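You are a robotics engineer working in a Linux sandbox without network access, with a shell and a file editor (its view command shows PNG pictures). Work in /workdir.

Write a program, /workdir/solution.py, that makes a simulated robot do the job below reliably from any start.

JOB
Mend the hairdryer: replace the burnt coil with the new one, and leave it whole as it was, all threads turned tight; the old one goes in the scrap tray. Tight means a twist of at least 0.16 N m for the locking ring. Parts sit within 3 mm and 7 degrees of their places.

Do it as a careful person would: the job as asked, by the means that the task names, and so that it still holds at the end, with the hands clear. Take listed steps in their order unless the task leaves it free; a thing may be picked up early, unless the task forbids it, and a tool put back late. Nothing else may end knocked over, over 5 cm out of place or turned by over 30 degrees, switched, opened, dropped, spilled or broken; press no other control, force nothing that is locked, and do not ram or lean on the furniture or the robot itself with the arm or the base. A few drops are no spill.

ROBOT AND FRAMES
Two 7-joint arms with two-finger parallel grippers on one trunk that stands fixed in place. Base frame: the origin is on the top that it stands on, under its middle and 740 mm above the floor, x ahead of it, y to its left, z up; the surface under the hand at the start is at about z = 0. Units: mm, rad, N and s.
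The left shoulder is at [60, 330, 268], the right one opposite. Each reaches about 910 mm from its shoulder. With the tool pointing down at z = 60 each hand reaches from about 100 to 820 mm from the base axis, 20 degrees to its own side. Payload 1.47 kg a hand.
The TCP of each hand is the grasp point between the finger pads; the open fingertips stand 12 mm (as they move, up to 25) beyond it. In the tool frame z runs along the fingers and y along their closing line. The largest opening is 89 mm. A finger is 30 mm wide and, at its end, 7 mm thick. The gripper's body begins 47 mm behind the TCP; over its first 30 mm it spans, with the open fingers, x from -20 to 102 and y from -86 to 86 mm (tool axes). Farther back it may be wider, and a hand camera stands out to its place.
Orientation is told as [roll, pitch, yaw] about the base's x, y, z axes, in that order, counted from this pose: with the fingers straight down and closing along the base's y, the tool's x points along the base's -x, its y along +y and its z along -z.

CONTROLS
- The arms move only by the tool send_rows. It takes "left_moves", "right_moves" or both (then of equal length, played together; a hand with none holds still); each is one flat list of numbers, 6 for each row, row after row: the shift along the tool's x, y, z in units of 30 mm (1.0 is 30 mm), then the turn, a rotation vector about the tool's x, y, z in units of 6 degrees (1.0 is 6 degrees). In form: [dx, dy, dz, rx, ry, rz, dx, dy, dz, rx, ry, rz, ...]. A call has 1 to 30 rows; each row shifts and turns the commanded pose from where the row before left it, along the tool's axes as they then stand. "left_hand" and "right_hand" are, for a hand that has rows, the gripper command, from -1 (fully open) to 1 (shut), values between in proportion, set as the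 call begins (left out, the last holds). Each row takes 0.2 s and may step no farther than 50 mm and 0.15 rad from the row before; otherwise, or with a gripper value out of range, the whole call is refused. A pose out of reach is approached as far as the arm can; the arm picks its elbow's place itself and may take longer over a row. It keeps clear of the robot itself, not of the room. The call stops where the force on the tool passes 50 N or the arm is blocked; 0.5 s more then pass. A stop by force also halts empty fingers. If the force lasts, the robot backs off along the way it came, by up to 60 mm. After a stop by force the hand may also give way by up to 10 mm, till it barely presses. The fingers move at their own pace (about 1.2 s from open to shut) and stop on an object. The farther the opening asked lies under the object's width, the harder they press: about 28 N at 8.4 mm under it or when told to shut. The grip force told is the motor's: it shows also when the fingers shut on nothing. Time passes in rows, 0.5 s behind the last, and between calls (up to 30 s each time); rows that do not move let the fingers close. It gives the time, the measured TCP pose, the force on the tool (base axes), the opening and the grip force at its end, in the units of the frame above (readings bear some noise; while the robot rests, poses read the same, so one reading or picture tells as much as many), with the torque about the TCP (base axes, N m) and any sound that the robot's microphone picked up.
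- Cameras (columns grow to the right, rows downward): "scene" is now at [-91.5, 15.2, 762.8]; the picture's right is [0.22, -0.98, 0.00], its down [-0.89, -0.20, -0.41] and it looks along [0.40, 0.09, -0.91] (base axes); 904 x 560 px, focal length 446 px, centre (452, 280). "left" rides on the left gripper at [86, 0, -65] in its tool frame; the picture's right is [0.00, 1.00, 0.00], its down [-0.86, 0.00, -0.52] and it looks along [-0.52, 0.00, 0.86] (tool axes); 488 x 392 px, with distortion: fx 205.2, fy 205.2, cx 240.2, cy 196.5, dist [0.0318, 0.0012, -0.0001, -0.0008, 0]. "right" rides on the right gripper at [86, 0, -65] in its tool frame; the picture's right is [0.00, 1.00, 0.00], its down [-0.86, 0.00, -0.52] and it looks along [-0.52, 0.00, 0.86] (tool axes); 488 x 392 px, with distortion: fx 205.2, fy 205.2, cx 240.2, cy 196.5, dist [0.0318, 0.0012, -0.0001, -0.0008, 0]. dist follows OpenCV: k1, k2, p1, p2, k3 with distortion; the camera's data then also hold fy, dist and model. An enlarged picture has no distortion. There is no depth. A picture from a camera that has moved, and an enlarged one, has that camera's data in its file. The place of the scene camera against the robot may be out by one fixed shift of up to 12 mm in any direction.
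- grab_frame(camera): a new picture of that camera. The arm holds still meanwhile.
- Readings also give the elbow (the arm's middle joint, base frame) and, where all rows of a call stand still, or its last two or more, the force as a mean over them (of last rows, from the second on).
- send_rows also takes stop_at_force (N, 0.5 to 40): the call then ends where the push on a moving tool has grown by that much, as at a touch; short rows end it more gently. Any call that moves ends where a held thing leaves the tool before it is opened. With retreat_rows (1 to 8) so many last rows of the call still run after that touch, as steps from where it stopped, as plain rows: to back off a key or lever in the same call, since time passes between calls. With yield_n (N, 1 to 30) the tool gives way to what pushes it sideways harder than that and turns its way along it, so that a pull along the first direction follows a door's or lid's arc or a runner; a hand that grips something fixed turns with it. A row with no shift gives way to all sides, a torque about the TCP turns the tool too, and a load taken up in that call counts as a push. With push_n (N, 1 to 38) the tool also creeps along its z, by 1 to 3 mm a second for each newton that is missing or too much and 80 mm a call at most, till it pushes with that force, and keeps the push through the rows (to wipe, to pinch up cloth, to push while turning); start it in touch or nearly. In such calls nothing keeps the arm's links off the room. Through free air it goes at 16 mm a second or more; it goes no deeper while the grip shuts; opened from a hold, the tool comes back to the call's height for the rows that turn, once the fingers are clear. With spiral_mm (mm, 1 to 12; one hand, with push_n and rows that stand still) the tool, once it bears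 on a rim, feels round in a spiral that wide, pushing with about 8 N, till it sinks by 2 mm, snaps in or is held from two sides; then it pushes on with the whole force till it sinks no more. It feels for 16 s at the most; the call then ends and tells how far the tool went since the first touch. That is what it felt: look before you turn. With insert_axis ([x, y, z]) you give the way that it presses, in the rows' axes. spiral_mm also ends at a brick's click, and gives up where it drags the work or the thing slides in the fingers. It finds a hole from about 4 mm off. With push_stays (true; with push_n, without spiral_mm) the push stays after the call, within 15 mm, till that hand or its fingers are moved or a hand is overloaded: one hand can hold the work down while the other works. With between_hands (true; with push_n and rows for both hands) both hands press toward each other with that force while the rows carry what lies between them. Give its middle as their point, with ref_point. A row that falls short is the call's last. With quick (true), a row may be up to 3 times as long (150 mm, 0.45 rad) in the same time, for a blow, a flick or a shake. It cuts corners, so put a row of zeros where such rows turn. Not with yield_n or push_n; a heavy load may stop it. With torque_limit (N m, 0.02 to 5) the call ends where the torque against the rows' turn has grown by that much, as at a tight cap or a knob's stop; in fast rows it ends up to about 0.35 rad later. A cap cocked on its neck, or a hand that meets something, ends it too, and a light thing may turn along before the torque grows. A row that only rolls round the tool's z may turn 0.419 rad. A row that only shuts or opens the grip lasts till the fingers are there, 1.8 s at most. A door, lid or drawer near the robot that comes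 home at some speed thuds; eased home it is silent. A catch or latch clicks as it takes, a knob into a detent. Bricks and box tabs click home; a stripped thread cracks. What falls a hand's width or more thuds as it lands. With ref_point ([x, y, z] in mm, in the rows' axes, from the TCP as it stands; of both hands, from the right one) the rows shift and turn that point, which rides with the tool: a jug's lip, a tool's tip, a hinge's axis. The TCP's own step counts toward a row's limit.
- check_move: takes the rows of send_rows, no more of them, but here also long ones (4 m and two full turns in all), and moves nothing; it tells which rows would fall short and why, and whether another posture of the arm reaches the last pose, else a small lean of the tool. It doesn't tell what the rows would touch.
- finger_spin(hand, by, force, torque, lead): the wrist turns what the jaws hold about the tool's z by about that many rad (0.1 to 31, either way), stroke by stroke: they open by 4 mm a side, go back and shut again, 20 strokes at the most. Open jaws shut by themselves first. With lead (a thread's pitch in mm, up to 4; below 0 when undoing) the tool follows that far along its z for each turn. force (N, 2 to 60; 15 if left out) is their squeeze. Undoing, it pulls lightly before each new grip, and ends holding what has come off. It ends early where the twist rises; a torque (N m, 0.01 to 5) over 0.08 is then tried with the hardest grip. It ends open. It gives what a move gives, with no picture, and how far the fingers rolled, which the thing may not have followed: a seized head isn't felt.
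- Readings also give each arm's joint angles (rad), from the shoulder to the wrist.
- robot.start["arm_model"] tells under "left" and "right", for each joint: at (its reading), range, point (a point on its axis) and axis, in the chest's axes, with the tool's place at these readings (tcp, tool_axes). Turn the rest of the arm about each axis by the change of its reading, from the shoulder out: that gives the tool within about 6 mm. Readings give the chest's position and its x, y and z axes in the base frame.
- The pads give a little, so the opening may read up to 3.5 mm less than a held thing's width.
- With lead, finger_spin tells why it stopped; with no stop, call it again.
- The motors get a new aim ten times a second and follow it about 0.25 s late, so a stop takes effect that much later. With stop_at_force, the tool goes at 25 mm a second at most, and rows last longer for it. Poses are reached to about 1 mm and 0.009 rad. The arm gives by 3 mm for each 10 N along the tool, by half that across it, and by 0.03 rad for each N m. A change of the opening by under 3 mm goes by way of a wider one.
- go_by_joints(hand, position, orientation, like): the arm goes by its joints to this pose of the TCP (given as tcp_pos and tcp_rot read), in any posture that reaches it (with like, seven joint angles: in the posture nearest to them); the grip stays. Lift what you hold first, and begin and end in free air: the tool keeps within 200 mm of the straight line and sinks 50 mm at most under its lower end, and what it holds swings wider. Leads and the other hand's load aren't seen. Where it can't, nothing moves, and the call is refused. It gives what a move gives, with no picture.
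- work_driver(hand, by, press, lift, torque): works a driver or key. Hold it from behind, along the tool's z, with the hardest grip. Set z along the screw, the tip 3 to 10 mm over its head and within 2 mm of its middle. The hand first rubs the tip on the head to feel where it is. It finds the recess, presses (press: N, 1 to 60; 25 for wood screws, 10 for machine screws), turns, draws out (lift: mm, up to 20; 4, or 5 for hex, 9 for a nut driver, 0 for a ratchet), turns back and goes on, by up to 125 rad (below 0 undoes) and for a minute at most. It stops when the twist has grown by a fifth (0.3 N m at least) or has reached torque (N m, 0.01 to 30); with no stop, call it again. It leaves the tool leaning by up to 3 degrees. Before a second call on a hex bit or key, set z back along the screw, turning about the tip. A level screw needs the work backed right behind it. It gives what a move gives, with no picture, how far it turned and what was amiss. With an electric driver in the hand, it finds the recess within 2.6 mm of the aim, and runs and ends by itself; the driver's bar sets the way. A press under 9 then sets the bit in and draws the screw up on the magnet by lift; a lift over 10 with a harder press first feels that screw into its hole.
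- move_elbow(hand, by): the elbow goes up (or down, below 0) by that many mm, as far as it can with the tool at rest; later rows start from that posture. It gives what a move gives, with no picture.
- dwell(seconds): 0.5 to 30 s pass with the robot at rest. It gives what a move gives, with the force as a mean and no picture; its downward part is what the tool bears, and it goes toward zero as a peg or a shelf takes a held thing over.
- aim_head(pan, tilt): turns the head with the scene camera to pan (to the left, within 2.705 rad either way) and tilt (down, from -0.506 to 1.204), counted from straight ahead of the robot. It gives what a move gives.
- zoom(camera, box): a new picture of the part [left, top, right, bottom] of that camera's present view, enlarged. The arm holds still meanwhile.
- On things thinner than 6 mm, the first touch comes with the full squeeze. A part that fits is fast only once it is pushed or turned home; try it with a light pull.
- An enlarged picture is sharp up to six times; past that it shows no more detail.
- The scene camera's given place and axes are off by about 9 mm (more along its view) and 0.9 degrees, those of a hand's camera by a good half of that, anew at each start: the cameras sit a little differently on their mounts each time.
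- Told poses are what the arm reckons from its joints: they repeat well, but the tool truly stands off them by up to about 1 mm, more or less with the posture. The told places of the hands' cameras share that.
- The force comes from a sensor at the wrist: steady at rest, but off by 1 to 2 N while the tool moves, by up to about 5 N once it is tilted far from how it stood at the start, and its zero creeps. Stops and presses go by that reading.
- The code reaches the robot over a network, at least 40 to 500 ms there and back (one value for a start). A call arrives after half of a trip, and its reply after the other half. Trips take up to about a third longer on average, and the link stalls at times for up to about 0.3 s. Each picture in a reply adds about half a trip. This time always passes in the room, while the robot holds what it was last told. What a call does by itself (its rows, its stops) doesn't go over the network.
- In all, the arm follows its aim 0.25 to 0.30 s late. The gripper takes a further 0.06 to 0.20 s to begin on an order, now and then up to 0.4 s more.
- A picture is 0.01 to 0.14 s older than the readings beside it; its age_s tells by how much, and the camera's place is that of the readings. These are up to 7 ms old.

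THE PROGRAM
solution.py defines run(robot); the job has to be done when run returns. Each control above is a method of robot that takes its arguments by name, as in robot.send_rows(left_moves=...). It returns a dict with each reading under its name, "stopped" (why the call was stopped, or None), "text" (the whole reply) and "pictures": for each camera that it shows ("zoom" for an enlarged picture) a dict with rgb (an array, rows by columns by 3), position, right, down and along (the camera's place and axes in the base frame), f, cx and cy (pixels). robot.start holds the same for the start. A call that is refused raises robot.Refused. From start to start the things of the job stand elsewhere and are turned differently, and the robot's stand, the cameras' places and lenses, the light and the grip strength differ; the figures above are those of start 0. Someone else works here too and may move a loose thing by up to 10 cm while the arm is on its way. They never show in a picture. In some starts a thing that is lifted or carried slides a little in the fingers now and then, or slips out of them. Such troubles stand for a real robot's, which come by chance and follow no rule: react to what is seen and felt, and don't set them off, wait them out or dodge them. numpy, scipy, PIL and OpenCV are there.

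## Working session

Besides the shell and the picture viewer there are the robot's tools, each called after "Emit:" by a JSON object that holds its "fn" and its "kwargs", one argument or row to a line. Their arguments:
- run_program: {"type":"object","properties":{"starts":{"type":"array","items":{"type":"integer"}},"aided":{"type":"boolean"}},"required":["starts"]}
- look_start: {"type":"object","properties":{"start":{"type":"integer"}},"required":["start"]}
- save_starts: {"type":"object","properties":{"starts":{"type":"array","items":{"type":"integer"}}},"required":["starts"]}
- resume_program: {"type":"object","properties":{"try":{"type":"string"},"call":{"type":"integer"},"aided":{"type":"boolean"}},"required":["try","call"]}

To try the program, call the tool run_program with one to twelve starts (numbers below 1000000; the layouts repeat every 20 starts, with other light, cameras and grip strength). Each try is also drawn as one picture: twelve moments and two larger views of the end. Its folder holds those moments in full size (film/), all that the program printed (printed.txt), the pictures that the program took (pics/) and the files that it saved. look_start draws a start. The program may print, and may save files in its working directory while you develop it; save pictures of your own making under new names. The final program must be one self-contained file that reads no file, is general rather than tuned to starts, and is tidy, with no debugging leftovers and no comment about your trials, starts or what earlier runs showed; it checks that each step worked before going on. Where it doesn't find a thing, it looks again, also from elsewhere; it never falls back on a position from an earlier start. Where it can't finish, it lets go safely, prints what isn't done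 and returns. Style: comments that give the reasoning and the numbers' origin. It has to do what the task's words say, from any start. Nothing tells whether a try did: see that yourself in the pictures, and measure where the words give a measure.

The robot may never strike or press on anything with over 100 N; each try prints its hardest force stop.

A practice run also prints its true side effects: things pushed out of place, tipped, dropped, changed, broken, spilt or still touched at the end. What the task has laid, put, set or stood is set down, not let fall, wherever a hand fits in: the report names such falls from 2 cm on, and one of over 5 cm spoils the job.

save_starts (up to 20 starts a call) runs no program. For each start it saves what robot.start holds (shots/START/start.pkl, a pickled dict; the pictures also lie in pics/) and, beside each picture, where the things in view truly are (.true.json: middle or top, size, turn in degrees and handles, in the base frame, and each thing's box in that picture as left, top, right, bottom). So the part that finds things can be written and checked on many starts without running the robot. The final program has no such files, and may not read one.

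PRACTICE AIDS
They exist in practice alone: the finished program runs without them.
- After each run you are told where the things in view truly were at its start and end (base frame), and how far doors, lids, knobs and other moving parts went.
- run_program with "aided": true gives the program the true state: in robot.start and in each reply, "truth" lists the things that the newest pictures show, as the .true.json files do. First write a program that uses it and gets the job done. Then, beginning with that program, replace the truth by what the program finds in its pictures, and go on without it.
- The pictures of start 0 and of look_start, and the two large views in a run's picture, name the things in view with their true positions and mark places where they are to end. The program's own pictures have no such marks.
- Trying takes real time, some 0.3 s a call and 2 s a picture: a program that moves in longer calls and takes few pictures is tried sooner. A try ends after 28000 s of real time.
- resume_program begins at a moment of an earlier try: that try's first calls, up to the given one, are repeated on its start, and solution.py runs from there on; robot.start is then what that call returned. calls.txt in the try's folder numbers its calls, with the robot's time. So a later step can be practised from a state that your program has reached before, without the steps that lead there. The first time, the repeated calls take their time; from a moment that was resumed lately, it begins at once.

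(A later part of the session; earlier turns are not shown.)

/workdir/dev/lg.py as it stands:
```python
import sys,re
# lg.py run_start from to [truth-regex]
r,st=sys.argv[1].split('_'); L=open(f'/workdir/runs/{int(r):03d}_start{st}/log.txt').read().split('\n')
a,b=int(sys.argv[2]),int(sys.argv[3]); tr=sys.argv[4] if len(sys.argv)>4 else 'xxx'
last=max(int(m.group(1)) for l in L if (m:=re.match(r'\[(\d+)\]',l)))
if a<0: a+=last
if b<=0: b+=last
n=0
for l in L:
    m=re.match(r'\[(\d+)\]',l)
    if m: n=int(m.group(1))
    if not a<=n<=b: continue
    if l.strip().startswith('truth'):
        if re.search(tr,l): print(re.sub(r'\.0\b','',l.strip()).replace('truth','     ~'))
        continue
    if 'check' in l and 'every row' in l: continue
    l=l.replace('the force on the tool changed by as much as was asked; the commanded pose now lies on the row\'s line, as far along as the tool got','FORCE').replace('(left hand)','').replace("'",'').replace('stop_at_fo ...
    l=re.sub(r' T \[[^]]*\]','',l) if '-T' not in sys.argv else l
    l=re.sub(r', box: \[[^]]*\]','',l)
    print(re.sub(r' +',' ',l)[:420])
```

```bash
cd /workdir && sed -n 420,860p src/main.py
```

```text
def hand_balls(gap):
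    """Balls [x, y, z, radius] in the tool frame that cover fingers, knuckles, camera, body and wrist."""
    side = gap / 2
    jaw = [(0, side + 3, 10, 15), (0, side + 8, -15, 17), (0, side + 22, -45, 20), (0, side + 15, -75, 25)]
    return np.array(jaw + [(x, -y, z, r) for x, y, z, r in jaw]
                    + [(86, 0, -70, 28), (55, 0, -110, 35), (0, 0, -95, 48), (0, 0, -150, 55),
                       (0, 0, -200, 60), (0, 0, -250, 80), (-70, 0, -270, 75)], float)


def room(poses, balls, boxes):
    """The least distance between the balls, carried through these poses, and the boxes."""
    centres = np.array([pose[:3] + balls[:, :3] @ tool_axes(pose).T for pose in poses])
    least = np.inf
    for box in boxes:
        outside = np.maximum(np.abs((centres - box.middle) @ box.axes) - box.half, 0)
        least = min(least, (np.linalg.norm(outside, axis=-1) - box.rounding - balls[:, 3]).min())
    return least


# ---------------------------------------------------------------------------------------- the bench

# The parts' own measures. top: height of the patterned face over the foot. width: where it is gripped.
# radius: the largest. hold: the TCP's height over the foot, as deep as the dryer's rim and the palm
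# allow. seat: the foot's height in the dryer. hang: how far something hangs below the foot when it is
# lifted. slide: how far it can slide down the fingers and still be held. period: of its symmetry.
Part = namedtuple("Part", "name pattern sure top width radius hold seat hang slide period")
SHELL = Part("rear shell", GRILLE, SURE, 78, 50, 31, 65, 75, 10, 30, 360)  # the loose ring hangs on it
STACK = Part("motor stack", FAN, SURE, 96, 41, 21, 53, 49, 0, 24, 360)  # held by shield and motor at once
SHIELD = STACK._replace(name="heat shield", pattern=MOUTH, sure=SURE_MOUTH, top=55)
OLD_COIL = Part("burnt coil", BURNT_STAR, SURE_STAR, 54, 33, 21, 57, 45, 0, 21, 60)
NEW_COIL = OLD_COIL._replace(name="new coil", pattern=STAR)
COIL_COLOUR = {OLD_COIL: blackness, NEW_COIL: yellowness}
PALM_ON_STACK = 50.5  # the TCP's height over the stack's foot when the palm rests on the motor's shaft
LYING_AXIS, LYING_HOLD = 18.5, 30  # heights of a toppled coil's middle, and of the TCP that grips it

# How a part is held: the width between the jaws, and the TCP's height and lean for setting it down.
Hold = namedtuple("Hold", "width height lean")

RIM = 75  # height of the front shell's rim
TRAY_LENGTH, TRAY_WIDTH, TRAY_FLOOR, TRAY_RIM = 130, 110, 4, 30
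WORK_AREA = np.array([300.0, 180.0, 0.0]), 480  # middle and reach of the table before the robot
RIGHT_REST = np.array([270.0, -250.0, 480.0, -20.0, 0.0])  # high up, before its own shoulder
LOOKOUT = np.array([370.0, 400.0, 350.0, 225.0, 0.0])  # here the left arm hides least from the head
SECOND_LOOKOUT = np.array([420.0, 120.0, 390.0, 150.0, 0.0])  # and from here it hides other places
OPEN_MIDDLE = np.array([220.0, 50.0])  # by way of this place the hand gets round the head's mast
CRAMPED = 200  # with the wrist nearer to the shoulder than this, the elbow is folded nearly to its end
WRIST = 250  # how far it lies behind the TCP
LEANS = (0, 14, 21, 30, 45)  # a leaning hand reaches nearer to the shoulder
HEAD_TILT = 1.145
CLOSE, FAR = 46, 140  # the TCP's height over a part for a close look and for a first one
CARRY = 42  # parts are carried this high: over the tray's rim, yet with no long way to fall


class Bench:
    """Knows what stands where, and takes the left hand about without touching any of it."""

    def __init__(self, robot):
        self.robot = robot
        self.arm = Arm(robot, "left")
        self.arm_at_start = self.arm.position, self.arm.axes
        self.mounts = {"scene": np.zeros(6), "left": np.zeros(6)}
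        self.head_view = self.table = None  # the head camera's latest picture, and the plan drawn from it
        self.axis = None  # xy of the dryer
        self.handle = None  # the direction of its handle
        self.leaflet, self.bystanders = [], []  # boxes
        self.tray = None  # middle, length, width, direction
        self.feet = {}  # where each part stands
        self.facing = {}  # which way its pattern lay when it was last seen
        self.held = self.hold = None  # the part in the hand, and how it is held
        self.failed_grips = []

    # ------------------------------------------------------------------ pictures

    def picture(self, camera):
        return View(self.robot.grab_frame(camera=camera)["pictures"][camera], self.mounts[camera])

    def zoom(self, camera, point, reach):
        """An enlarged picture that shows `reach` mm round the point."""
        whole = self.head_view if camera == "scene" else self.hand_view()
        half = np.clip(reach * whole.focal[1] / whole.local(point)[2], whole.size[1] / 12, whole.size[1] / 2)
        half = half * whole.size / whole.size[1]
        middle = np.clip(whole.pixel(point), half, whole.size - half)
        box = np.r_[middle - half, middle + half].round().astype(int).tolist()
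        return View(self.robot.zoom(camera=camera, box=box)["pictures"]["zoom"], self.mounts[camera])

    def hand_view(self):
        """The hand camera as it stands now, without taking a picture."""
        picture = dict(self.robot.start["pictures"]["left"])
        position, axes = self.arm_at_start
        turn = self.arm.axes @ axes.T
        picture["position"] = self.arm.position + turn @ (picture["position"] - position)
        picture.update({key: turn @ picture[key] for key in ("right", "down", "along")})
        return View(picture, self.mounts["left"])

    def head_looks(self):
        """Take fresh pictures of the table for as long as the caller asks, each from elsewhere."""
        for lookout, pan in ((LOOKOUT, 0.22), (SECOND_LOOKOUT, 0.65), (LOOKOUT, -0.25)):
            self.travel(lookout)
            self.robot.aim_head(pan=pan, tilt=HEAD_TILT)
            self.head_view = self.picture("scene")
            self.table = Plan(self.head_view, *WORK_AREA)
            yield self.head_view

    # ------------------------------------------------------------------ finding things

    def survey(self):
        right = Arm(self.robot, "right")
        right.pose[3] = wrap(right.pose[3])
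        for arm, pose in ((right, RIGHT_REST), (self.arm, LOOKOUT)):
            stop = arm.move(at_height(arm.pose, max(arm.pose[2], LOOKOUT[2]))) or arm.move(pose)
            if stop:
                raise Trouble(f"the {arm.side} arm cannot get out of the head camera's way: {stop}")
        if not any(self.find_dryer() and self.calibrate() for _ in self.head_looks()):
            raise Trouble("the dryer is not in sight")
        self.look_round()
        if self.tray is None:
            self.find_tray(self.axis)
        if NEW_COIL not in self.feet:
            self.find(NEW_COIL, [np.r_[self.axis + 150 * heading(self.handle + 180), 0]])

    def find_dryer(self):
        """The fixture's plate is the only thing bluer than the table, but for its print on the leaflet."""
        plates = self.table.blobs((self.table.warm < -0.05) & (self.table.light < -0.3), 1500, join=24)
        for plate in plates[:4]:
            middle, _, _, direction = rectangle(plate)
            near = np.r_[middle, SHELL.seat + SHELL.top]
            hit = match_by_size(self.zoom("scene", near, 150), GRILLE, near, 130, 25)
            if hit.score > SURE:
                self.axis = self.head_view.at_height(hit.point, near[2])[:2]
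                self.handle = direction + 180 * (heading(direction) @ (middle - self.axis) < 0)
                return True
        return False

    def calibrate(self):
        """Find the hand camera's mount and the dryer's axis together, from the grille at its known
        height: seen from opposite sides the mount's error changes sign, and its size gives the range."""
        top = np.r_[self.axis, SHELL.seat + SHELL.top]
        outward = bearing(self.axis - SHOULDER)
        sightings = []
        for height, yaw, reach in ((FAR, 80, 45), (CLOSE, 80, 20), (CLOSE, 260, 25)):
            self.travel(np.r_[top[:2], top[2] + height, outward + yaw, 0])
            view = self.zoom("left", top, reach + 30)
            hit = match_by_size(view, GRILLE, top, reach, 20)
            if hit.score < SURE:
                return False
            sightings.append((view.picture, view.local(hit.point)))
            top = np.r_[hit.point[:2], top[2]]

        def misfit(guess):
            errors = [guess[:3] / 5, guess[3:6] / 0.01]  # the mount is told to be off by about this much
            for picture, seen in sightings:
                due = View(picture, guess[:6]).local(np.r_[guess[6:], top[2]])
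                errors += [(seen[:2] * due[2] / seen[2] - due[:2]) / 0.3, [(seen[2] / due[2] - 1) / 0.01]]
            return np.concatenate(errors)

        fit = least_squares(misfit, np.r_[np.zeros(6), top[:2]])
        if fit.cost > 25:  # about ten times what these errors should add up to
            return False
        # The head camera saw the same grille: its miss there holds for the rest of the table too.
        self.mounts["scene"][:3] = np.r_[fit.x[6:] - self.axis, 0] @ self.head_view.axes
        self.mounts["left"], self.axis = fit.x[:6], fit.x[6:]
        self.feet.update({part: np.r_[self.axis, part.seat] for part in (SHELL, STACK, OLD_COIL)})
        return True

    def look_round(self):
        """Note with the head camera what stands round the closed dryer; someone may have moved it."""
        view = next(self.head_looks())
        facing = [angle + round(self.handle) + 90 for angle in LEAFLET.angles]  # it stands along the fixture
        edge = match(view, LEAFLET._replace(angles=facing), np.r_[self.axis, 0], 350)
        if edge.score > SURE:
            # Its front rises by 265 over a depth of 97; the box is the slab behind that face.
            axes = rotation([0, 0, np.radians(edge.angle)]) @ rotation([0, np.radians(20), 0])
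            self.leaflet = [Box(edge.point + axes @ [40, 0, 141], axes, np.array([40, 215, 141]), 0)]
        self.tray = tray_in(view, *WORK_AREA) or self.tray
        self.bystanders = []
        for middle in small_warm_things(view):
            near = np.r_[middle, NEW_COIL.top]
            hit = match(self.zoom("scene", near, 60), STAR, near, 30)
            if hit.score > SURE:
                self.feet[NEW_COIL] = np.r_[hit.point[:2], 0]
            else:
                self.bystanders.append(post(middle, 25, 45))

    def find_tray(self, near):
        """Look at the tray from above, till it is found right under the hand."""
        def places():
            yield near
            for view in self.head_looks():
                tray = tray_in(view, *WORK_AREA)
                if tray:
                    yield tray[0]
            yield from round_about(near, 200)

        for place in places():
            for _ in range(4):
                tray = self.hover(place, 220) and tray_in(self.picture("left"), place, 220)
                if not tray:
                    break
                self.tray = tray
                if apart(tray[0], place) < 30:
                    return
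                place = tray[0]
        raise Trouble("the scrap tray is not in sight")

    def in_tray(self, foot):
        middle, length, width, direction = self.tray
        along, across = (abs((foot[:2] - middle) @ heading(direction + turn)) for turn in (0, 90))
        return along < length / 2 - 15 and across < width / 2 - 15

    def look_for(self, part, foot, reach):
        """Look with the hand camera for the part's top, and note where it stands."""
        top = foot + [0, 0, part.top]
        view = self.zoom("left", top, reach + 25)
        hit = match(view, part.pattern, top, reach)
        if hit.score < part.sure or part in COIL_COLOUR and coil_at(view, hit.point) is not part:
            return False
        self.feet[part], self.facing[part] = np.r_[hit.point[:2], foot[2]], hit.angle
        self.bystanders = [box for box in self.bystanders if apart(box.middle, hit.point) > 25]  # that was it
        return True

    def look_for_toppled(self, coil, near):
        """Follow a coil that is on its side till it has stopped rolling, and note how it lies."""
        middle = np.r_[near[:2], LYING_AXIS]
        for _ in range(12):
            hit = match_side(self.zoom("left", middle, 140), COIL_COLOUR[coil], middle, 115)
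            if hit.score < SURE_OUTLINE or not self.is_vacant(hit.point, coil):
                return False
            if apart(hit.point, middle) < 1.5:
                self.feet[coil], self.facing[coil] = np.r_[hit.point[:2], 0], hit.angle
                return True
            middle = hit.point
            self.hover(middle, coil.top + FAR)
            self.robot.dwell(seconds=2)
        return False

    def is_vacant(self, xy, part, space=10):
        """Whether all else that is known keeps that far from this place."""
        return room([np.r_[xy[:2], 25, 0, 0]], np.zeros((1, 4)), self.obstacles(part)) > space

    def scan_for(self, part):
        """Places where enlarged pictures of the head camera show something like the part, best first."""
        hits = []
        for y in (110, 330, -110, 550):
            for x in (90, 310, 530):
                view = self.zoom("scene", np.array([x, y, part.top / 2]), 160)
                hit = match(view, part.pattern, np.array([x, y, part.top]), 115)
                hits.append((hit.score / SURE, *hit.point[:2]))
                if part in COIL_COLOUR:
                    hit = match_side(view, COIL_COLOUR[part], np.array([x, y, LYING_AXIS]), 115)
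                    hits.append((hit.score / SURE_OUTLINE * self.is_vacant(hit.point, part), *hit.point[:2]))
        # A half hidden part scores low, and the hand camera has the last word anyway.
        return [np.array([x, y, 0]) for likeness, x, y in sorted(hits, reverse=True)[:5] if likeness > 0.78]

    def find(self, part, likely):
        """Find the part from above: at the likely places, else anywhere on the table.
        Returns whether it is upright."""
        def places():
            yield from likely
            for _ in self.head_looks():
                yield from self.scan_for(part)
            yield from (np.r_[xy, 0] for xy in round_about(likely[0], 160))

        for foot in places():
            inside = foot[2] == part.seat
            if self.hover(foot, foot[2] + part.top + (CLOSE if inside and not self.held else FAR)):
                if self.look_for(part, foot, 8 if inside else 115):
                    return True
                if not inside and part in COIL_COLOUR and self.look_for_toppled(part, foot):
                    return False
        raise Trouble(f"the {part.name} is not to be seen anywhere")

    # ------------------------------------------------------------------ getting about

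    def in_dryer(self, part):
        return bool(self.feet[part][2] == part.seat)

    def dryer_height(self, but=None):
        return max([RIM] + [part.seat + part.top for part in self.feet
                            if part not in (but, self.held) and self.in_dryer(part)])

    def loose_things(self, but=None):
        boxes = [post(foot, part.radius, foot[2] + part.top) for part, foot in self.feet.items()
                 if part not in (but, self.held) and not self.in_dryer(part)]
        if self.tray:
            middle, length, width, direction = self.tray
            boxes += [block(middle + out / 2 * heading(direction + turn), direction + turn, 4, wall, TRAY_RIM)
                      for turn, out, wall in zip(range(0, 360, 90), (length, width) * 2, (width, length) * 2)]
        return boxes + self.leaflet + self.bystanders

    def obstacles(self, but=None):
        if not self.feet:
            return []
        fixture = block(self.axis + 95 * heading(self.handle), self.handle, 140, 70, 66)
        head_post = block(np.array([5, 0]), 0, 110, 70, 135)
        return self.loose_things(but) + [post(self.axis, 28, self.dryer_height(but)), fixture, head_post]

    def route(self, pose, via, low):
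        """The way there through free air: straight up, across, and down. It runs at one height that
        clears everything, or else low, rising only over what stands in the way."""
        arm, part = self.arm, self.held
        balls = hand_balls(arm.gap)
        if part:
            drop = np.arange(part.hold + part.hang + part.slide - part.radius - 10, -1, -15)
            balls = np.vstack([balls, [(0, 0, z, part.radius) for z in drop]])
        stations = [arm.pose] + ([] if via is None else [np.r_[via, (arm.pose + pose)[2:4] / 2, 0]]) + [pose]
        level = [p for start, end in zip(stations, stations[1:])
                 for p in round_shoulder(at_height(start, 0), at_height(end, 0), 0.5 if part else 1)]
        boxes = self.obstacles()
        ends = arm.pose[2], pose[2]
        choices = (max(ends) if not low else part.hold + CARRY if part else min(ends)) + np.arange(0, 250, 10)
        heights = [next((z for z in choices if room([at_height(p, z)], balls, boxes) > CLEARANCE), choices[-1])
                   for p in level]
        heights = maximum_filter1d(heights, 3 if low else 2 * len(level))
        path = [arm.pose]
        for corner in [at_height(arm.pose, max(heights[0], arm.pose[2]))] + list(map(at_height, level, heights)):
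            if np.abs(corner - path[-1]).max() > 1:
                path += straight(path[-1], corner, 25 if part else 40, 8)
        return path[1:] + straight(path[-1], pose, 25)

    def is_holding(self):
        return abs(self.arm.gap - self.hold.width) < 2.5

    def check_hold(self):
        if self.held and not self.is_holding():
            raise Mishap(f"the {self.held.name} slipped from the fingers")

    def go(self, pose, onward=()):
        """Go there if the arm can, and could go on through `onward`. Returns whether it did."""
        for via, low in product((None, OPEN_MIDDLE), (True, False) if self.held else (False, True)):
            path = self.route(pose, via, low)
            if self.arm.can_follow(path + list(onward)):
                stop = self.arm.follow(path)
                self.check_hold()
                if not stop:
                    return True
                if stop != OUT_OF_REACH:
                    raise Trouble(f"the arm stopped on its way: {stop}")
        return False

    def travel(self, pose):
        """Go to a pose in the open, if need be by rising and turning to the middle of the table first."""
        halfway = np.r_[OPEN_MIDDLE, 300, 150, 0]
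        if not (self.go(pose) or self.go(halfway) and self.go(pose)):
            raise Trouble("the arm finds no way")

    def hover(self, xy, z):
        """Bring the hand, fingers down, over xy. The camera looks toward the yaw, so where the robot's
        body is in the way it can also look from farther back."""
        middle = bearing(xy[:2] - SHOULDER) + 180  # of the wrist's range
        options = [(back + (abs(twist) + abs(middle + twist - self.arm.pose[3])) / 4,
                    np.r_[xy[:2] - back * heading(middle + twist), z, middle + twist, 0])
                   for back in (0, 60, 120) for twist in range(-120, 121, 40)]
        balls, boxes = hand_balls(self.arm.gap), self.obstacles()
        return any(apart(pose, SHOULDER) > CRAMPED and room([pose], balls, boxes) > CLEARANCE and self.go(pose)
                   for _, pose in sorted(options, key=lambda option: option[0]))

    def merit(self, pose, gap, boxes):
        """How good a grip is. Room round the hand counts most; with too little, the merit is None."""
        balls = hand_balls(gap)
        space = room([pose], balls, boxes)
        twist = abs(pose[3] - bearing(pose[:2] - SHOULDER) - 180)  # of the wrist, from its middle
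        # Balls and boxes stand out from the real things, and the last 30 mm go by feel.
        if twist > 125 or space < -14 or room([drawn_back(pose, 30), drawn_back(pose, 60)], balls, boxes) < 0:
            return None
        cramp = max(CRAMPED - apart(drawn_back(pose, WRIST), SHOULDER), 0)
        failed = sum(np.abs(pose - other).max() < 20 for other in self.failed_grips)
        return min(space, 25) + 4 * min(space, 0) - 3 * cramp - 50 * failed - twist / 30

    def grips(self, part, foot, holds, best_yaw=None):
        """Poses of the hand, each with its hold, for the part at `foot`; the best first."""
        boxes = self.loose_things(part) if foot[2] == part.seat else self.obstacles(part)
        first = bearing(foot[:2] - SHOULDER) if best_yaw is None else best_yaw
        options = []
        for hold, turn in product(holds, range(-540, 541, 15)):
            pose = np.r_[foot[:2], foot[2] + hold.height, first + turn, hold.lean]
            bonus = -max(hold.lean, 25) * (hold.lean > 0)
            if best_yaw is not None:
                period = 360 if hold.height == LYING_HOLD else part.period
                bonus -= np.sqrt(min(turn % period, -turn % period)) * 2.5 + abs(turn) / 20
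            options.append((self.merit(pose, hold.width + 24, boxes), bonus, pose, hold))
        return best_first(options)

    def side_grips(self, coil):
        """The same for a toppled coil: across its body, clear of the disc, or else end to end.

        Held across, it is upright once the hand has leaned over by 95 degrees. Wrist and camera clear the
        table from -48 to 35. That is enough: the coil rocks onto its disc from up to 39 degrees off.
        """
        foot, boxes, footward = self.feet[coil], self.obstacles(coil), self.facing[coil]
        righting = {(0, 35): -48, (0, 25): -48, (180, -48): 35} if coil is NEW_COIL else {}  # lean afterward
        options = []
        for turn, lean, shift in product(range(-360, 541, 90), (0, 25, 35, -48), (0, 11, 18)):
            if (turn % 180 == 0) != (shift > 0):
                continue
            pose = np.r_[foot[:2] - shift * heading(footward), LYING_HOLD, footward + turn, lean]
            hold, bonus = Hold(coil.width if shift else coil.top, LYING_HOLD, lean), -abs(lean) / 2
            if (turn % 360, lean) in righting:
                hold, bonus = Hold(coil.width, coil.top / 2 + shift, righting[turn % 360, lean]), abs(lean)
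            options.append((self.merit(pose, hold.width + 16, boxes), bonus - shift / 10, pose, hold))
        return best_first(options)

    def approach(self, grips, before):
        """Go to before(pose) for the first of the grips that can be reached; returns that grip, or None."""
        for pose, hold in grips:
            beyond = at_height(pose, pose[2] - 6)
            # Near its limits the arm's posture counts, so the last stretch is checked again from there.
            if self.go(before(pose), [beyond]) and self.arm.can_follow(straight(self.arm.pose, beyond, 5)):
                return pose, hold
        return None

    def free_spots(self, part):
        """Bare places on the table with room for the hand round them, the nearest first."""
        for space in (85, 60):  # room for the open jaws turned any way, or at least some way
            for distance, side in product(range(120, 420, 20), sorted(range(-180, 180, 10), key=abs)):
                spot = np.r_[self.axis + distance * heading(self.handle + 180 + side), 0]
                if (CRAMPED + 30 < apart(spot, SHOULDER) < 620 and self.is_vacant(spot, part, space)
                        and self.table.is_bare(spot, 40)):
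                    yield spot

    def tray_spots(self):
        """The middle of the tray, and after that a place on its most open side."""
        middle = self.tray[0]
        return [np.r_[middle + shift * heading(bearing(OPEN_MIDDLE - middle)), TRAY_FLOOR] for shift in (0, 25)]


def best_first(options):
    possible = [option for option in options if option[0] is not None]
    return [option[2:] for option in sorted(possible, key=lambda option: -option[0] - option[1])]


def coil_at(view, top):
    """Both coils have the same star, but green is over blue by about 25 in clean mica and by 3 in soot."""
    rgb = view.plan(top, 15, 1)[0]
    return NEW_COIL if np.percentile(rgb[..., 1] - rgb[..., 2], 85) > 11 else OLD_COIL


def round_about(xy, distance):
    return [xy[:2] + distance * heading(direction) for direction in range(0, 360, 60)]


def tray_in(view, near, reach):
```

```bash
cd /workdir && sed -n 860,1320p src/main.py
```

```text
def tray_in(view, near, reach):
    """The scrap tray is the one large red rectangle."""
    plan = Plan(view, np.r_[near[:2], TRAY_RIM], reach)
    for blob in plan.blobs(plan.red > 0.5, 6000, join=9):
        tray = rectangle(blob)
        if abs(tray[1] - TRAY_LENGTH) < 25 and abs(tray[2] - TRAY_WIDTH) < 25:
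            return tray
    return None


def small_warm_things(view):
    """Middles of copper, gold or orange things of a coil's size that stand on bare table."""
    plan = Plan(view, WORK_AREA[0] + [0, 0, NEW_COIL.top / 2], WORK_AREA[1])
    for blob in plan.blobs(plan.warm > 0.45, 400, join=9):
        distance = np.linalg.norm(plan.points[..., :2] - blob.mean(axis=0), axis=-1)
        around = plan.warm[(distance > 40) & (distance < 55)]
        if len(blob) * plan.STEP ** 2 < 5000 and (around < 0.1).mean() > 0.3:
            yield blob.mean(axis=0)


# ---------------------------------------------------------------------------------------- the ring

class Ring:
    """Turns the locking ring stroke by stroke.

    It lies too deep under the shell's top to be gripped from above. Leaning by 52 degrees, the palm
    just clears the shell and the camera the table, and the whole hand swings round the dryer's axis.
    """
    WIDTH, LEAN, GRIP_HEIGHT = 62, 52, 75
    THREAD, PITCH = 3 * 360, 3.0  # three turns from tight to free
    TIGHT = 0.4  # well over the 0.16 that is asked: the wrist's reading is only good to about 0.1

    def __init__(self, bench):
        self.bench, self.arm = bench, bench.arm
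        self.undone = 0  # degrees from tight
        self.low = self.high = None  # the sides, seen from the axis, between which the hand swings

    @property
    def side(self):
        return self.arm.pose[3] - 180

    def pose(self, side, undone):
        rise = np.clip(undone, 0, self.THREAD) / 360 * self.PITCH * 0.9  # lags a little: never pulls
        grip = np.r_[self.bench.axis, self.GRIP_HEIGHT + rise, side + 180, self.LEAN]
        return drawn_back(grip, 9)  # the pads' middle is 9 ahead of the TCP

    def arc(self, start, end, holding=False, step=7.0):
        sides = np.linspace(start, end, max(int(np.ceil(abs(end - start) / step)), 1) + 1)[1:]
        return [self.pose(side, self.undone + holding * (side - start)) for side in sides]

    def over_dryer(self, side):
        return np.r_[self.bench.axis, SHELL.seat + SHELL.top + CLOSE, side + 180, 0]

    def take_stance(self):
        """Choose the arc for the strokes and put the open jaws round the ring."""
        bench, arm = self.bench, self.arm
        runs = [[]]
        # Within 65 degrees of the side opposite the handle the fingers keep off handle and switch.
        for side in wrap(bench.handle + 180) + np.arange(-65, 66, 5):
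            pose = self.pose(side, 0)
            if room([pose, drawn_back(pose, 60)], hand_balls(self.WIDTH + 14), bench.loose_things()) > CLEARANCE:
                runs[-1].append(side)
            else:
                runs.append([])
        sides = max(runs, key=len)
        arm.set_gap(self.WIDTH + 14)
        for high in sides[:5:-2]:
            self.low, self.high = max(sides[0], high - 90), high
            middle = (self.low + high) / 2
            grip = self.pose(middle, self.undone)
            # The elbow may settle otherwise in the real strokes, so the check goes 8 degrees farther.
            strokes = self.arc(middle, high + 8, step=15) + self.arc(high + 8, self.low, step=15)
            if arm.can_follow([drawn_back(grip, 130), grip] + strokes):
                bench.travel(self.over_dryer(middle))
                if (arm.move(drawn_back(grip, 130)) or arm.move(drawn_back(grip, 40))
                        or arm.move(grip, step=5, stop_at_force=10)):
                    raise Trouble("something is in the way to the ring")
                return
        raise Trouble("there is no room to turn the ring")

    def swing(self, end, holding=False, step=7.0, **options):
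        """Swing to that side. Where the arm's reach ends first, the arc is cut short for good."""
        start = self.side
        stop = self.arm.follow(self.arc(start, end, holding, step), loaded=holding, **options)
        self.undone += holding * (self.side - start)
        if stop != OUT_OF_REACH:
            return stop
        self.low, self.high = (self.low, self.side - 8) if end > start else (self.side + 8, self.high)
        if self.high - self.low < 20:
            raise Trouble("the arm cannot swing round the ring")
        return None

    def open_and_swing(self, side):
        if self.arm.gap_asked < self.WIDTH:
            self.arm.set_gap(self.WIDTH + 12)
        if self.swing(side):
            raise Trouble("the open hand meets something beside the ring")

    def close(self, squeeze=6):
        """6 mm under the width gives about 17 N: the fingers slip before they could harm the thread."""
        self.arm.set_gap(self.WIDTH - squeeze)
        if abs(self.arm.gap - self.WIDTH + 1.5) > 2.5:
            raise Trouble("the jaws do not get hold of the ring")

    def leave(self):
        arm = self.arm
        self.open_and_swing((self.low + self.high) / 2)
        clear = self.over_dryer(self.side) + [0, 0, 20, 0, 0]
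        if arm.move(drawn_back(arm.pose, 130), step=25) or arm.move(clear):
            raise Trouble("the hand cannot get away from the ring")

    def is_free(self):
        """Pull the gripped ring up by 3 mm. On its thread it stays and the arm gives instead."""
        arm = self.arm
        pose, height, force = arm.pose, arm.position[2], arm.read("wrist_force")[2]
        arm.move(pose + [0, 0, 3, 0, 0], loaded=True)
        if arm.position[2] - height > 1.5 and force - arm.read("wrist_force")[2] < 3.5:
            return True  # let go, it settles on the thread's start by itself
        arm.move(pose, loaded=True, stop_at_force=15)
        return False

    def turn_out(self):
        while self.undone < self.THREAD + 720:
            self.open_and_swing(self.low)
            self.close()
            stop = self.swing(self.high, holding=True)
            if stop:
                raise Trouble(f"the ring does not turn: {stop}")
            if self.undone >= self.THREAD and self.is_free():
                self.undone = self.THREAD
                return
        raise Trouble("the ring does not come off")

    def twist(self):
        """The torque on the hand about the dryer's axis."""
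        (x, y), force = (self.arm.position[:2] - self.bench.axis) / 1000, self.arm.read("wrist_force")
        return self.arm.read("ft_torque")[2] + x * force[1] - y * force[0]

    def twist_home(self):
        """Creep on by single degrees and read the twist at rest; returns it once the ring is tight.
        A stop by torque comes late and jerks the hand back, so it cannot serve as the last word."""
        self.open_and_swing((self.low + self.high) / 2 + 15)
        zero = self.twist()
        self.close(7)
        for _ in range(30):
            self.swing(self.side - 1, holding=True)
            if self.twist() - zero > self.TIGHT:
                return self.twist() - zero
        return None

    def turn_in(self):
        while self.undone > -360:
            self.open_and_swing(self.high)
            self.close()
            step = 7.0 if self.undone > self.high - self.low + 60 else 3.0  # slowly toward the end
            twist = self.swing(self.low, True, step, torque_limit=0.3) and self.twist_home()
            if twist:
                return twist
        return None

    def undo(self):
        self.take_stance()
        self.turn_out()
        self.leave()

    def do_up(self):
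        self.take_stance()
        for _ in range(2):
            twist = self.turn_in()
            if twist and self.undone < 120:  # 1 mm of travel; if it is fast any earlier, the thread has crossed
                self.leave()
                return twist
            if twist:
                self.turn_out()
        raise Trouble("the ring does not run home on its thread")


# ---------------------------------------------------------------------------------------- the job

class Job:
    def __init__(self, robot):
        self.bench = Bench(robot)
        self.arm = self.bench.arm
        self.ring = Ring(self.bench)
        self.turned = dict.fromkeys((SHELL, STACK, OLD_COIL, NEW_COIL), 0)  # against its way in the dryer
        self.old_facing = 0  # how the burnt coil's plates stood
        self.taken_yaw = None  # the hand's yaw when it took the held part

    def steps(self):
        return [("look over the bench", self.bench.survey),
                ("undo the locking ring", self.open_up),
                ("take off the rear shell", partial(self.persist, SHELL, self.set_aside)),
                ("take out fan, motor and heat shield", partial(self.persist, STACK, self.set_aside)),
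                ("put the burnt coil in the scrap tray", partial(self.persist, OLD_COIL, self.scrap)),
                ("fit the new coil", partial(self.persist, NEW_COIL, self.fit)),
                ("put back heat shield, motor and fan", partial(self.persist, STACK, self.fit)),
                ("put on the rear shell", partial(self.persist, SHELL, self.fit)),
                ("tighten the locking ring", self.close_up)]

    def open_up(self):
        self.ring.undo()
        self.bench.look_round()

    def close_up(self):
        bench = self.bench
        bench.look_round()
        twist = self.ring.do_up()
        if not self.stands_at(SHELL, np.r_[bench.axis, SHELL.seat]):
            raise Trouble("the rear shell does not sit right under the ring")
        print(f"The locking ring took a twist of {twist:.2f} N m.")
        bench.travel(LOOKOUT)

    def persist(self, part, attempt):
        """Repeat the attempt, each time from where the part then is, till it reports success."""
        likely = [self.bench.feet[part]]
        for _ in range(10):
            try:
                if attempt(part, likely):
                    return
                likely = [self.bench.feet[part]]
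            except Mishap as mishap:
                print(f"Once more: {mishap}.")
                likely = self.recover(part)
        raise Trouble(f"the {part.name} cannot be brought to its place")

    def set_aside(self, part, likely):
        return self.carry(part, self.bench.find(part, likely), self.bench.free_spots(part))

    def fit(self, part, likely):
        return self.carry(part, self.bench.find(part, likely), [np.r_[self.bench.axis, part.seat]])

    def scrap(self, coil, likely):
        """The tray may be moved at any time, so only a fresh look at both counts as success."""
        bench = self.bench
        bench.find_tray(bench.tray[0])
        upright = bench.find(coil, likely)
        if bench.in_tray(bench.feet[coil]):
            return True
        self.carry(coil, upright, bench.tray_spots())
        return False

    def carry(self, part, upright, places):
        """Take the part from where it was just seen; returns whether it now stands at one of the places.
        A slanting grip only serves to get it into the open, where it can be taken from above."""
        bench = self.bench
        self.take(part, *(self.line_up(part) if upright else self.line_up_toppled(part)))
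        direct = bench.hold.lean == 0 and (upright or part is OLD_COIL)
        foot = self.put(places if direct else bench.free_spots(part))
        if direct and upright and not self.stands_at(part, foot):
            raise Mishap(f"the {part.name} does not stand as it was put")
        return direct

    def line_up(self, part):
        """Bring the open hand before the part and look once more; returns the pose and hold to take it."""
        bench, foot = self.bench, self.bench.feet[part]
        self.arm.set_gap(part.width + 24)
        grip = bench.approach(bench.grips(part, foot, [Hold(part.width, part.hold, lean) for lean in LEANS]),
                              lambda pose: drawn_back(pose, part.top - part.hold + CLOSE))
        if grip is None:
            raise Trouble(f"the {part.name} is out of reach")
        if not bench.look_for(part, foot, 20):
            raise Mishap(f"the {part.name} is no longer where it was")
        return np.r_[bench.feet[part][:2], grip[0][2:]], grip[1]

    def line_up_toppled(self, coil):
        grip = self.bench.approach(self.bench.side_grips(coil), lambda pose: drawn_back(pose, 70))
        if grip is None:
            raise Trouble(f"the {coil.name} lies where the hand cannot take it")
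        self.arm.set_gap(grip[1].width + 16)
        return grip

    def take(self, part, grip, hold):
        bench, arm = self.bench, self.arm
        opening, before = arm.gap_asked, drawn_back(grip, np.linalg.norm(arm.pose[:3] - grip[:3]) - 8)
        blocked = arm.move(before) or arm.move(grip, step=5, stop_at_force=5)
        if not blocked:
            arm.set_gap(hold.width - 11)  # the full squeeze
        if blocked or abs(arm.gap - hold.width) > 2.5:
            arm.set_gap(opening)
            arm.move(before, step=15)
            bench.failed_grips.append(grip)
            raise Mishap(f"the jaws did not get hold of the {part.name}")
        inside = bench.in_dryer(part)
        if part is OLD_COIL and inside:
            self.old_facing = bench.facing[part]
        if part is NEW_COIL:
            self.turned[part] = bench.facing[part] - self.old_facing
        bench.held, bench.hold, self.taken_yaw = part, hold, grip[3]
        clear = at_height(grip, inside * bench.dryer_height() + part.hang + part.slide + part.hold)
        # Should the stack slip, the jaws close on its loose fan: short lifts keep that on its shaft.
        for pose in straight(grip, clear, 12 if part is STACK else 200):
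            stop = arm.move(pose, step=5, stop_at_force=12)
            bench.check_hold()
            if stop:
                self.lower_and_open()
                raise Mishap(f"the {part.name} caught on its way up")

    def put(self, places):
        """Set the held part down at the first of these places that can be reached; returns that place."""
        bench, arm = self.bench, self.arm
        part, hold = bench.held, bench.hold
        for foot in places:
            inside = foot[2] == part.seat
            over = (bench.dryer_height() if inside else foot[2]) + part.hang + part.slide + part.hold + 3
            best_yaw = self.taken_yaw - inside * self.turned[part]  # as it was, and no needless turning
            if part is NEW_COIL and hold.height == LYING_HOLD:  # foot toward the shoulder: easiest to stand up
                best_yaw = self.taken_yaw - bench.facing[part] + bearing(SHOULDER - foot[:2])
            grip = bench.approach(bench.grips(part, foot, [hold], best_yaw), partial(at_height, z=over))
            if grip is not None:
                break
        else:
            raise Trouble(f"there is no place in reach for the {part.name}")
        pose = grip[0]
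        if not self.lower(part, pose, inside):
            if not inside:
                bench.bystanders.append(post(foot, 25, 60))
            self.put(bench.free_spots(part))
            raise Mishap(f"the {part.name} met something on its way down")
        if part is STACK and not self.has_shield(foot):
            raise Mishap("the heat shield has slid out from under the motor")
        arm.set_gap(hold.width + 24)
        bench.held, bench.feet[part] = None, foot
        self.turned[part] += pose[3] - self.taken_yaw
        arm.move(np.r_[foot[:2], foot[2] + part.top + CLOSE, pose[3], 0], step=15)
        return foot

    def lower(self, part, pose, inside):
        """Go down till the part bears on something; returns whether that is where it should."""
        arm = self.arm
        for feels_left in range(3 * inside, -1, -1):
            arm.move(at_height(arm.pose, pose[2] - 4), step=3, stop_at_force=4)
            self.bench.check_hold()
            # Whatever could be in the way is higher than a slide in the fingers can make it seem.
            if arm.position[2] < pose[2] + part.slide + (0 if inside else 4):
                return True
            if feels_left:
                arm.feel_for_hole(6, 4)
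        return False

    def has_shield(self, foot):
        """The shield stops the hand over the table, and in the dryer it hides the coil's copper."""
        if foot[2] != STACK.seat:
            return self.arm.position[2] > foot[2] + STACK.hold - 2.5
        side = np.r_[foot[:2] - STACK.radius * heading(self.arm.pose[3]), RIM + 14]  # toward the camera
        return np.percentile(redness(self.bench.picture("left").plan(side, 4, 0.5)[0]), 75) < 0.2

    def stands_at(self, part, foot):
        """The camera looks at a slant, so a part that sits too high seems to be off its place too."""
        allowed = 4 if foot[2] == part.seat else 15
        return self.bench.look_for(part, foot, 20) and apart(self.bench.feet[part], foot) < allowed

    def lower_and_open(self):
        """Set down what the jaws hold on whatever is under it, and draw the hand off."""
        arm = self.arm
        arm.move(at_height(arm.pose, 25), step=3, stop_at_force=4)  # there the fingertips reach the table
        arm.set_gap(min(arm.gap + 24, FULL_GAP))
        self.bench.held = None
        arm.move(drawn_back(arm.pose, 70), step=15)

    def recover(self, part):
        """Empty the hand after a mishap; returns the places where the part is likely to be."""
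        bench, arm = self.bench, self.arm
        if bench.held is STACK and bench.is_holding():  # only the motor, then: it goes back on its shield
            bench.find(SHIELD, [bench.feet[STACK]])
            foot = bench.feet.pop(SHIELD)
            bench.travel(np.r_[foot[:2], foot[2] + STACK.top + CLOSE, arm.pose[3], 0])
        likely = [np.r_[bench.axis, part.seat]] if apart(arm.pose, bench.axis) < 8 else []
        likely.append(np.r_[arm.pose[:2], 0] if bench.held else bench.feet[part])
        if bench.held and arm.gap > arm.gap_asked + 3:  # the jaws still hold a piece of it
            if part is STACK:  # the fan has to be over its shaft, or the motor over the bore
                arm.move(at_height(arm.pose, likely[0][2] + part.hold), step=3, stop_at_force=4)
                arm.feel_for_hole(4, 2)
            self.lower_and_open()
        bench.held = None
        arm.set_gap(part.width + 24)
        if part is STACK:
            self.square_up(likely[0])
        return likely

    def square_up(self, foot):
        """After a fall the motor may sit cocked in the shield's mouth. With the palm on the fan, closing
        the jaws from one side after another works it home; the palm then sinks 3 mm lower."""
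        bench, arm = self.bench, self.arm
        bench.feet[STACK] = foot
        for twist in (135, 225, 165, 255, 105, 195) * 2:
            grips = bench.grips(STACK, foot, [Hold(STACK.width, PALM_ON_STACK, 0)],
                                bearing(foot[:2] - SHOULDER) + twist)
            grip = bench.approach(grips, partial(at_height, z=foot[2] + STACK.top + CLOSE))
            if grip is None:
                return
            arm.move(drawn_back(grip[0], -4), step=3, stop_at_force=5)
            if not 1.5 < arm.position[2] - grip[0][2] < 12:
                return
            arm.set_gap(STACK.width - 8)
            arm.set_gap(STACK.width + 24)

    def let_go(self):
        """Leave nothing in the hand and the hand clear, however far the job has come."""
        bench, arm = self.bench, self.arm
        if bench.held:
            try:
                self.put(bench.free_spots(bench.held))
            except Trouble:
                if bench.held:
                    self.lower_and_open()
        arm.set_gap(min(arm.gap + 14, FULL_GAP))
        if arm.pose[2] < 200:
            arm.move(drawn_back(arm.pose, 130), step=10, stop_at_force=15)


def run(robot):
    job = Job(robot)
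    steps = job.steps()
    try:
        while steps:
            steps[0][1]()
            steps.pop(0)
        print("The hairdryer is mended, and the burnt coil is in the scrap tray.")
    except (Trouble, robot.Refused) as trouble:
        print(f"Stopped: {trouble}.")
        print("Not done: " + "; ".join(name for name, _ in steps) + ".")
        try:
            job.let_go()
        except (Trouble, robot.Refused) as further:
            print(f"The hand could not be drawn clear: {further}.")
```

```bash
cd /workdir && ls; ls dev; python3 dev/lg.py 038_40 0 2000 2>/dev/null | grep -n -i -E "reach|Once|stopped" | head -20
```

```text
__pycache__
dev
pics
runs
shots
solution.py
src
start0
build.sh
c1.py
c2.py
c3.py
collect.py
d1.py
d2.py
d3.py
e1.py
e2.py
lg.py
lib.py
m.py
main_v22.py
main_v27.py
main_v32.py
main_v38.py
mk.sh
mock.py
mont.py
r1.py
r2.py
r3.py
reach.py
st.py
t1.py
t2.py
t3.py
t4.py
t5.py
t6.py
t7.py
tl.sh
util.py
v.py
wrap.py
110:[111] set_aside/put/lower n=16 {saf: 4} t=207.7 [345.7 395.6 64.9] [ 0. 0.1 168.9] F [0.0, 0.1, 0.7] gap 50.0 28.0 STOP stopped in row 16 : FORCE 
133:[136] set_aside/put/lower n=11 {saf: 4} t=238.7 [434.3 269.2 53.1] [ 0.1 0. 168.5] F [-0.2, 0.0, 0.5] gap 40.8 27.6 STOP stopped in row 11 : FORCE 
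152:[158] scrap/put/lower n=10 {saf: 4} t=270.9 [150.1 31.8 60.7] [ 0. 0.2 168.5] F [-0.1, 0.0, 1.2] gap 32.0 25.9 STOP stopped in row 10 : FORCE 
166:[172] check approach/go/can_follow left hand would fall short: row 10 (row 10: the arm would meet the robots body; short by 15.0 mm and 0.0 rad; no clear posture reaches the last pose from here)
167:[173] check approach/go/can_follow left hand would fall short: row 9 (row 9: the arm would meet the robots body; short by 15.0 mm and 0.0 rad; no clear posture reaches the last pose from here)
168:[174] check approach/go/can_follow left hand would fall short: row 15 (row 15: the arm would meet the robots body; short by 15.0 mm and 0.0 rad; no clear posture reaches the last pose from here)
169:[175] check approach/go/can_follow left hand would fall short: row 14 (row 14: the arm would meet the robots body; short by 15.0 mm and 0.0 rad; no clear posture reaches the last pose from here)
170:[176] check approach/go/can_follow left hand would fall short: row 20 (row 20: the arm would meet the robots body; short by 20.0 mm and 0.0 rad; no clear posture reaches the last pose from here)
171:[177] check approach/go/can_follow left hand would fall short: row 19 (row 19: the arm would meet the robots body; short by 20.0 mm and 0.0 rad; no clear posture reaches the last pose from here)
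172:[178] check approach/go/can_follow left hand would fall short: row 20 (row 20: the arm would meet the robots body; short by 20.0 mm and 0.0 rad; no clear posture reaches the last pose from here)
173:[179] check approach/go/can_follow left hand would fall short: row 19 (row 19: the arm would meet the robots body; short by 20.0 mm and 0.0 rad; no clear posture reaches the last pose from here)
174:[180] check approach/go/can_follow left hand would fall short: row 24, 25 (row 24: the arm would meet the robots body; short by 17.0 mm and 0.0 rad; no clear posture reaches the last pose from h
175:[181] check approach/go/can_follow left hand would fall short: row 21, 23 (row 21: the arm would meet the robots body; short by 5.0 mm and 0.087 rad; no clear posture reaches the last pose from 
176:[182] check approach/go/can_follow left hand would fall short: row 25, 26 (row 25: the arm would meet the robots body; short by 17.0 mm and 0.0 rad; no clear posture reaches the last pose from h
177:[183] check approach/go/can_follow left hand would fall short: row 22, 23, 24 (row 22: the arm would meet the robots body; short by 4.0 mm and 0.017 rad; no clear posture reaches the last pose f
181:PRINT Once more: the new coil is no longer where it was.
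196:[201] check approach/go/can_follow left hand would fall short: row 11 (row 11: the arm would meet the robots body; short by 25.0 mm and 0.0 rad; no clear posture reaches the last pose from here;
197:[202] check approach/go/can_follow left hand would fall short: row 9 (row 9: the arm would meet the robots body; short by 25.0 mm and 0.0 rad; no clear posture reaches the last pose from here; i
198:[203] check approach/go/can_follow left hand would fall short: row 18 (row 18: the arm would meet the robots body; short by 25.0 mm and 0.0 rad; no clear posture reaches the last pose from here;
199:[204] check approach/go/can_follow left hand would fall short: row 16 (row 16: the arm would meet the robots body; short by 25.0 mm and 0.0 rad; no clear posture reaches the last pose from here;
```

```bash
cd /workdir && cat dev/lg.py; cat dev/st.py; cat dev/m.py; cat dev/build.sh; cat dev/wrap.py
```

```text
import sys,re
# lg.py run_start from to [truth-regex]
r,st=sys.argv[1].split('_'); L=open(f'/workdir/runs/{int(r):03d}_start{st}/log.txt').read().split('\n')
a,b=int(sys.argv[2]),int(sys.argv[3]); tr=sys.argv[4] if len(sys.argv)>4 else 'xxx'
last=max(int(m.group(1)) for l in L if (m:=re.match(r'\[(\d+)\]',l)))
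if a<0: a+=last
if b<=0: b+=last
n=0
for l in L:
    m=re.match(r'\[(\d+)\]',l)
    if m: n=int(m.group(1))
    if not a<=n<=b: continue
    if l.strip().startswith('truth'):
        if re.search(tr,l): print(re.sub(r'\.0\b','',l.strip()).replace('truth','     ~'))
        continue
    if 'check' in l and 'every row' in l: continue
    l=l.replace('the force on the tool changed by as much as was asked; the commanded pose now lies on the row\'s line, as far along as the tool got','FORCE').replace('(left hand)','').replace("'",'').replace('stop_at_force','saf').replace('left_hand','g').replace('camera: ','')
    l=re.sub(r' T \[[^]]*\]','',l) if '-T' not in sys.argv else l
    l=re.sub(r', box: \[[^]]*\]','',l)
    print(re.sub(r' +',' ',l)[:420])
import sys,re,glob,numpy as np
for run in sys.argv[1:]:
  for d in sorted(glob.glob(f'/workdir/runs/{int(run):03d}_*')):
    try: L=open(d+'/log.txt').read().split('\n')
    except: continue
    sc=[];res=[];ctx='';truth={};spir=0;F=0;touch=[];checks=0;creep=0;oor=0
    for l in L:
        if m:=re.match(r'\[\d+\] (.*)',l):
            ctx=m[1]
            if ctx.startswith('check'): checks+=1; continue
            if 'zoom' in ctx or 'grab' in ctx: truth={}
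            if 'spiral_mm' in l: spir+=1
            if 'out of reach' in l: oor+=1
            if 'twist_home/swing' in l and 'open_and' not in l: creep+=1
            if f:=re.search(r' F \[(.*?)\]',l): F=max(F,np.linalg.norm(eval(f[1])))
            if re.search(r'/lower n=',l): touch.append(round(float(re.search(r't=\S+ \[(.*?)\]',l)[1].split()[2])))
        elif m:=re.match(r'\s+match (\w+) (\S+) \[(.*?)\]',l):
            if 'look_for' in ctx: sc.append(float(m[2]))
            if 'stands_at' in ctx:
                res.append(np.array(m[3].split(),float))
    ins=[p for p in res if p[2] in (99,145,153)]
    ax=np.mean([p[:2] for p in ins[-2:]],axis=0) if ins else 0
    print(d[14:],'minscore',min(sc) if sc else None,'res',[round(float(np.hypot(*(p[:2]-ax))),1) for p in ins],'touch',touch,'spir',spir,'F',round(F),[m for m in re.findall(r'hardest press[^|\n]*','\n'.join(L))][-1:],'chk',checks,'oor',oor,'creep',creep,[l[6:60] for l in L if l.startswith('PRINT') and 'mended' not in l and 'twist of' not in l])
import sys,glob,cv2,numpy as np
# m.py cols width run_start:num[,num..] ...   (num<0 counts from the end)
ims=[]; W=int(sys.argv[2]); cols=int(sys.argv[1])
for a in sys.argv[3:]:
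    r,ns=a.split(':'); run,st=r.split('_'); d=f'/workdir/runs/{int(run):03d}_start{st}/pics'
    al=sorted(glob.glob(d+'/*.png'))
    for n in ns.split(','):
        fs=al if n=='all' else [al[int(n)]] if int(n)<0 else glob.glob(f'{d}/{int(n):03d}_*.png')
        for f in fs:
            im=cv2.imread(f); im=cv2.resize(im,(W,int(im.shape[0]*W/im.shape[1])),interpolation=cv2.INTER_AREA)
            cv2.putText(im,r+' '+f.split('/')[-1][:-4],(4,16),0,0.5,(0,255,255),1); ims.append(im)
H=max(i.shape[0] for i in ims); ims=[np.pad(i,((0,H-i.shape[0]),(0,0),(0,0))) for i in ims]
while len(ims)%cols: ims.append(ims[0]*0)
cv2.imwrite('/workdir/pics/m.png',np.vstack([np.hstack(ims[k:k+cols]) for k in range(0,len(ims),cols)]))
#!/bin/bash
cd /workdir; cat src/main.py dev/wrap.py "$@" > solution.py; python3 -m py_compile solution.py


# ---- development wrapper (not part of the final file)
import builtins, traceback, sys, time as _time
np.set_printoptions(precision=2, suppress=True, linewidth=200)
_log = open('log.txt', 'w')
def log(*a):
    builtins.print(*a, file=_log); _log.flush()
class Spy:
    def __init__(s, r):
        s._r = r; s.start = r.start; s.Refused = r.Refused; s.n = 0
    def __getattr__(s, name):
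        f = getattr(s._r, name)
        def call(**kw):
            who = [fr.name for fr in traceback.extract_stack()[:-1] if fr.name not in ('call', 'follow', 'move', 'run', 'mend', '<genexpr>', 'persist', 'carry', '<module>', 'wrapped', '_run', '<lambda>', '_run_code', '_run_module_as_main', 'run_path', '_run_module_code')][-3:]
            try: r = f(**kw)
            except Exception as e:
                log('REFUSED', name, who, e); raise
            s.n += 1
            o = {k: v for k, v in kw.items() if not k.endswith('_moves')}
            if name == 'check_move':
                log(f'[{s.n}] check', '/'.join(who), r['text'][:160].replace('\n', ' | '))
            elif name in ('zoom', 'grab_frame'):
                log(f'[{s.n}] {name}', '/'.join(who), o)
                for t in r.get('truth', []) or []:
                    if t['name'] not in ('leaflet', 'jam pot', 'scrap'): log('        truth', t['name'], t.get('centre'), t.get('size'), 'yaw', t.get('yaw'), 'tilt', t.get('tilt'), t.get('foot_top_z'))
            else:
                n = len(kw.get('left_moves', kw.get('right_moves', []))) // 6
                ex = [l for l in r['text'].split('\n') if not l.startswith(('left_', 'right_', 'clock', 'chest', 'head', 'stops so', 'left joints', 'right joints', 'stopped in'))]
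                log(f"[{s.n}] {'/'.join(who)} n={n}", {k: (round(v, 2) if isinstance(v, float) else v) for k, v in o.items()} or '', f"t={r['clock']}", np.array(r['left_tcp_pos']), np.degrees(r['left_tcp_rot']).round(1), 'F', r['left_wrist_force'], 'T', r['left_ft_torque'], 'gap', r['left_finger_gap'], r['left_grasp_force'], 'STOP ' + str(r['stopped'])[:200] if r['stopped'] else '', ' | '.join(ex)[:600])
            return r
        return call
def _trace(name):
    f = globals()[name]
    def wrapped(*a, **k):
        h = f(*a, **k)
        if traceback.extract_stack()[-2].name not in ('<genexpr>',): log('      ', name, getattr(a[1], 'shade', a[1]).__name__, f'{h.score:.2f}', h.point, h.angle)
        return h
    globals()[name] = wrapped
_trace('match'); _trace('match_by_size'); _trace('match_side')
def print(*a):
    log('PRINT', *a); builtins.print(*a)
_run = run
def run(robot):
    try: _run(Spy(robot))
    except Exception:
        log(traceback.format_exc()); raise
```

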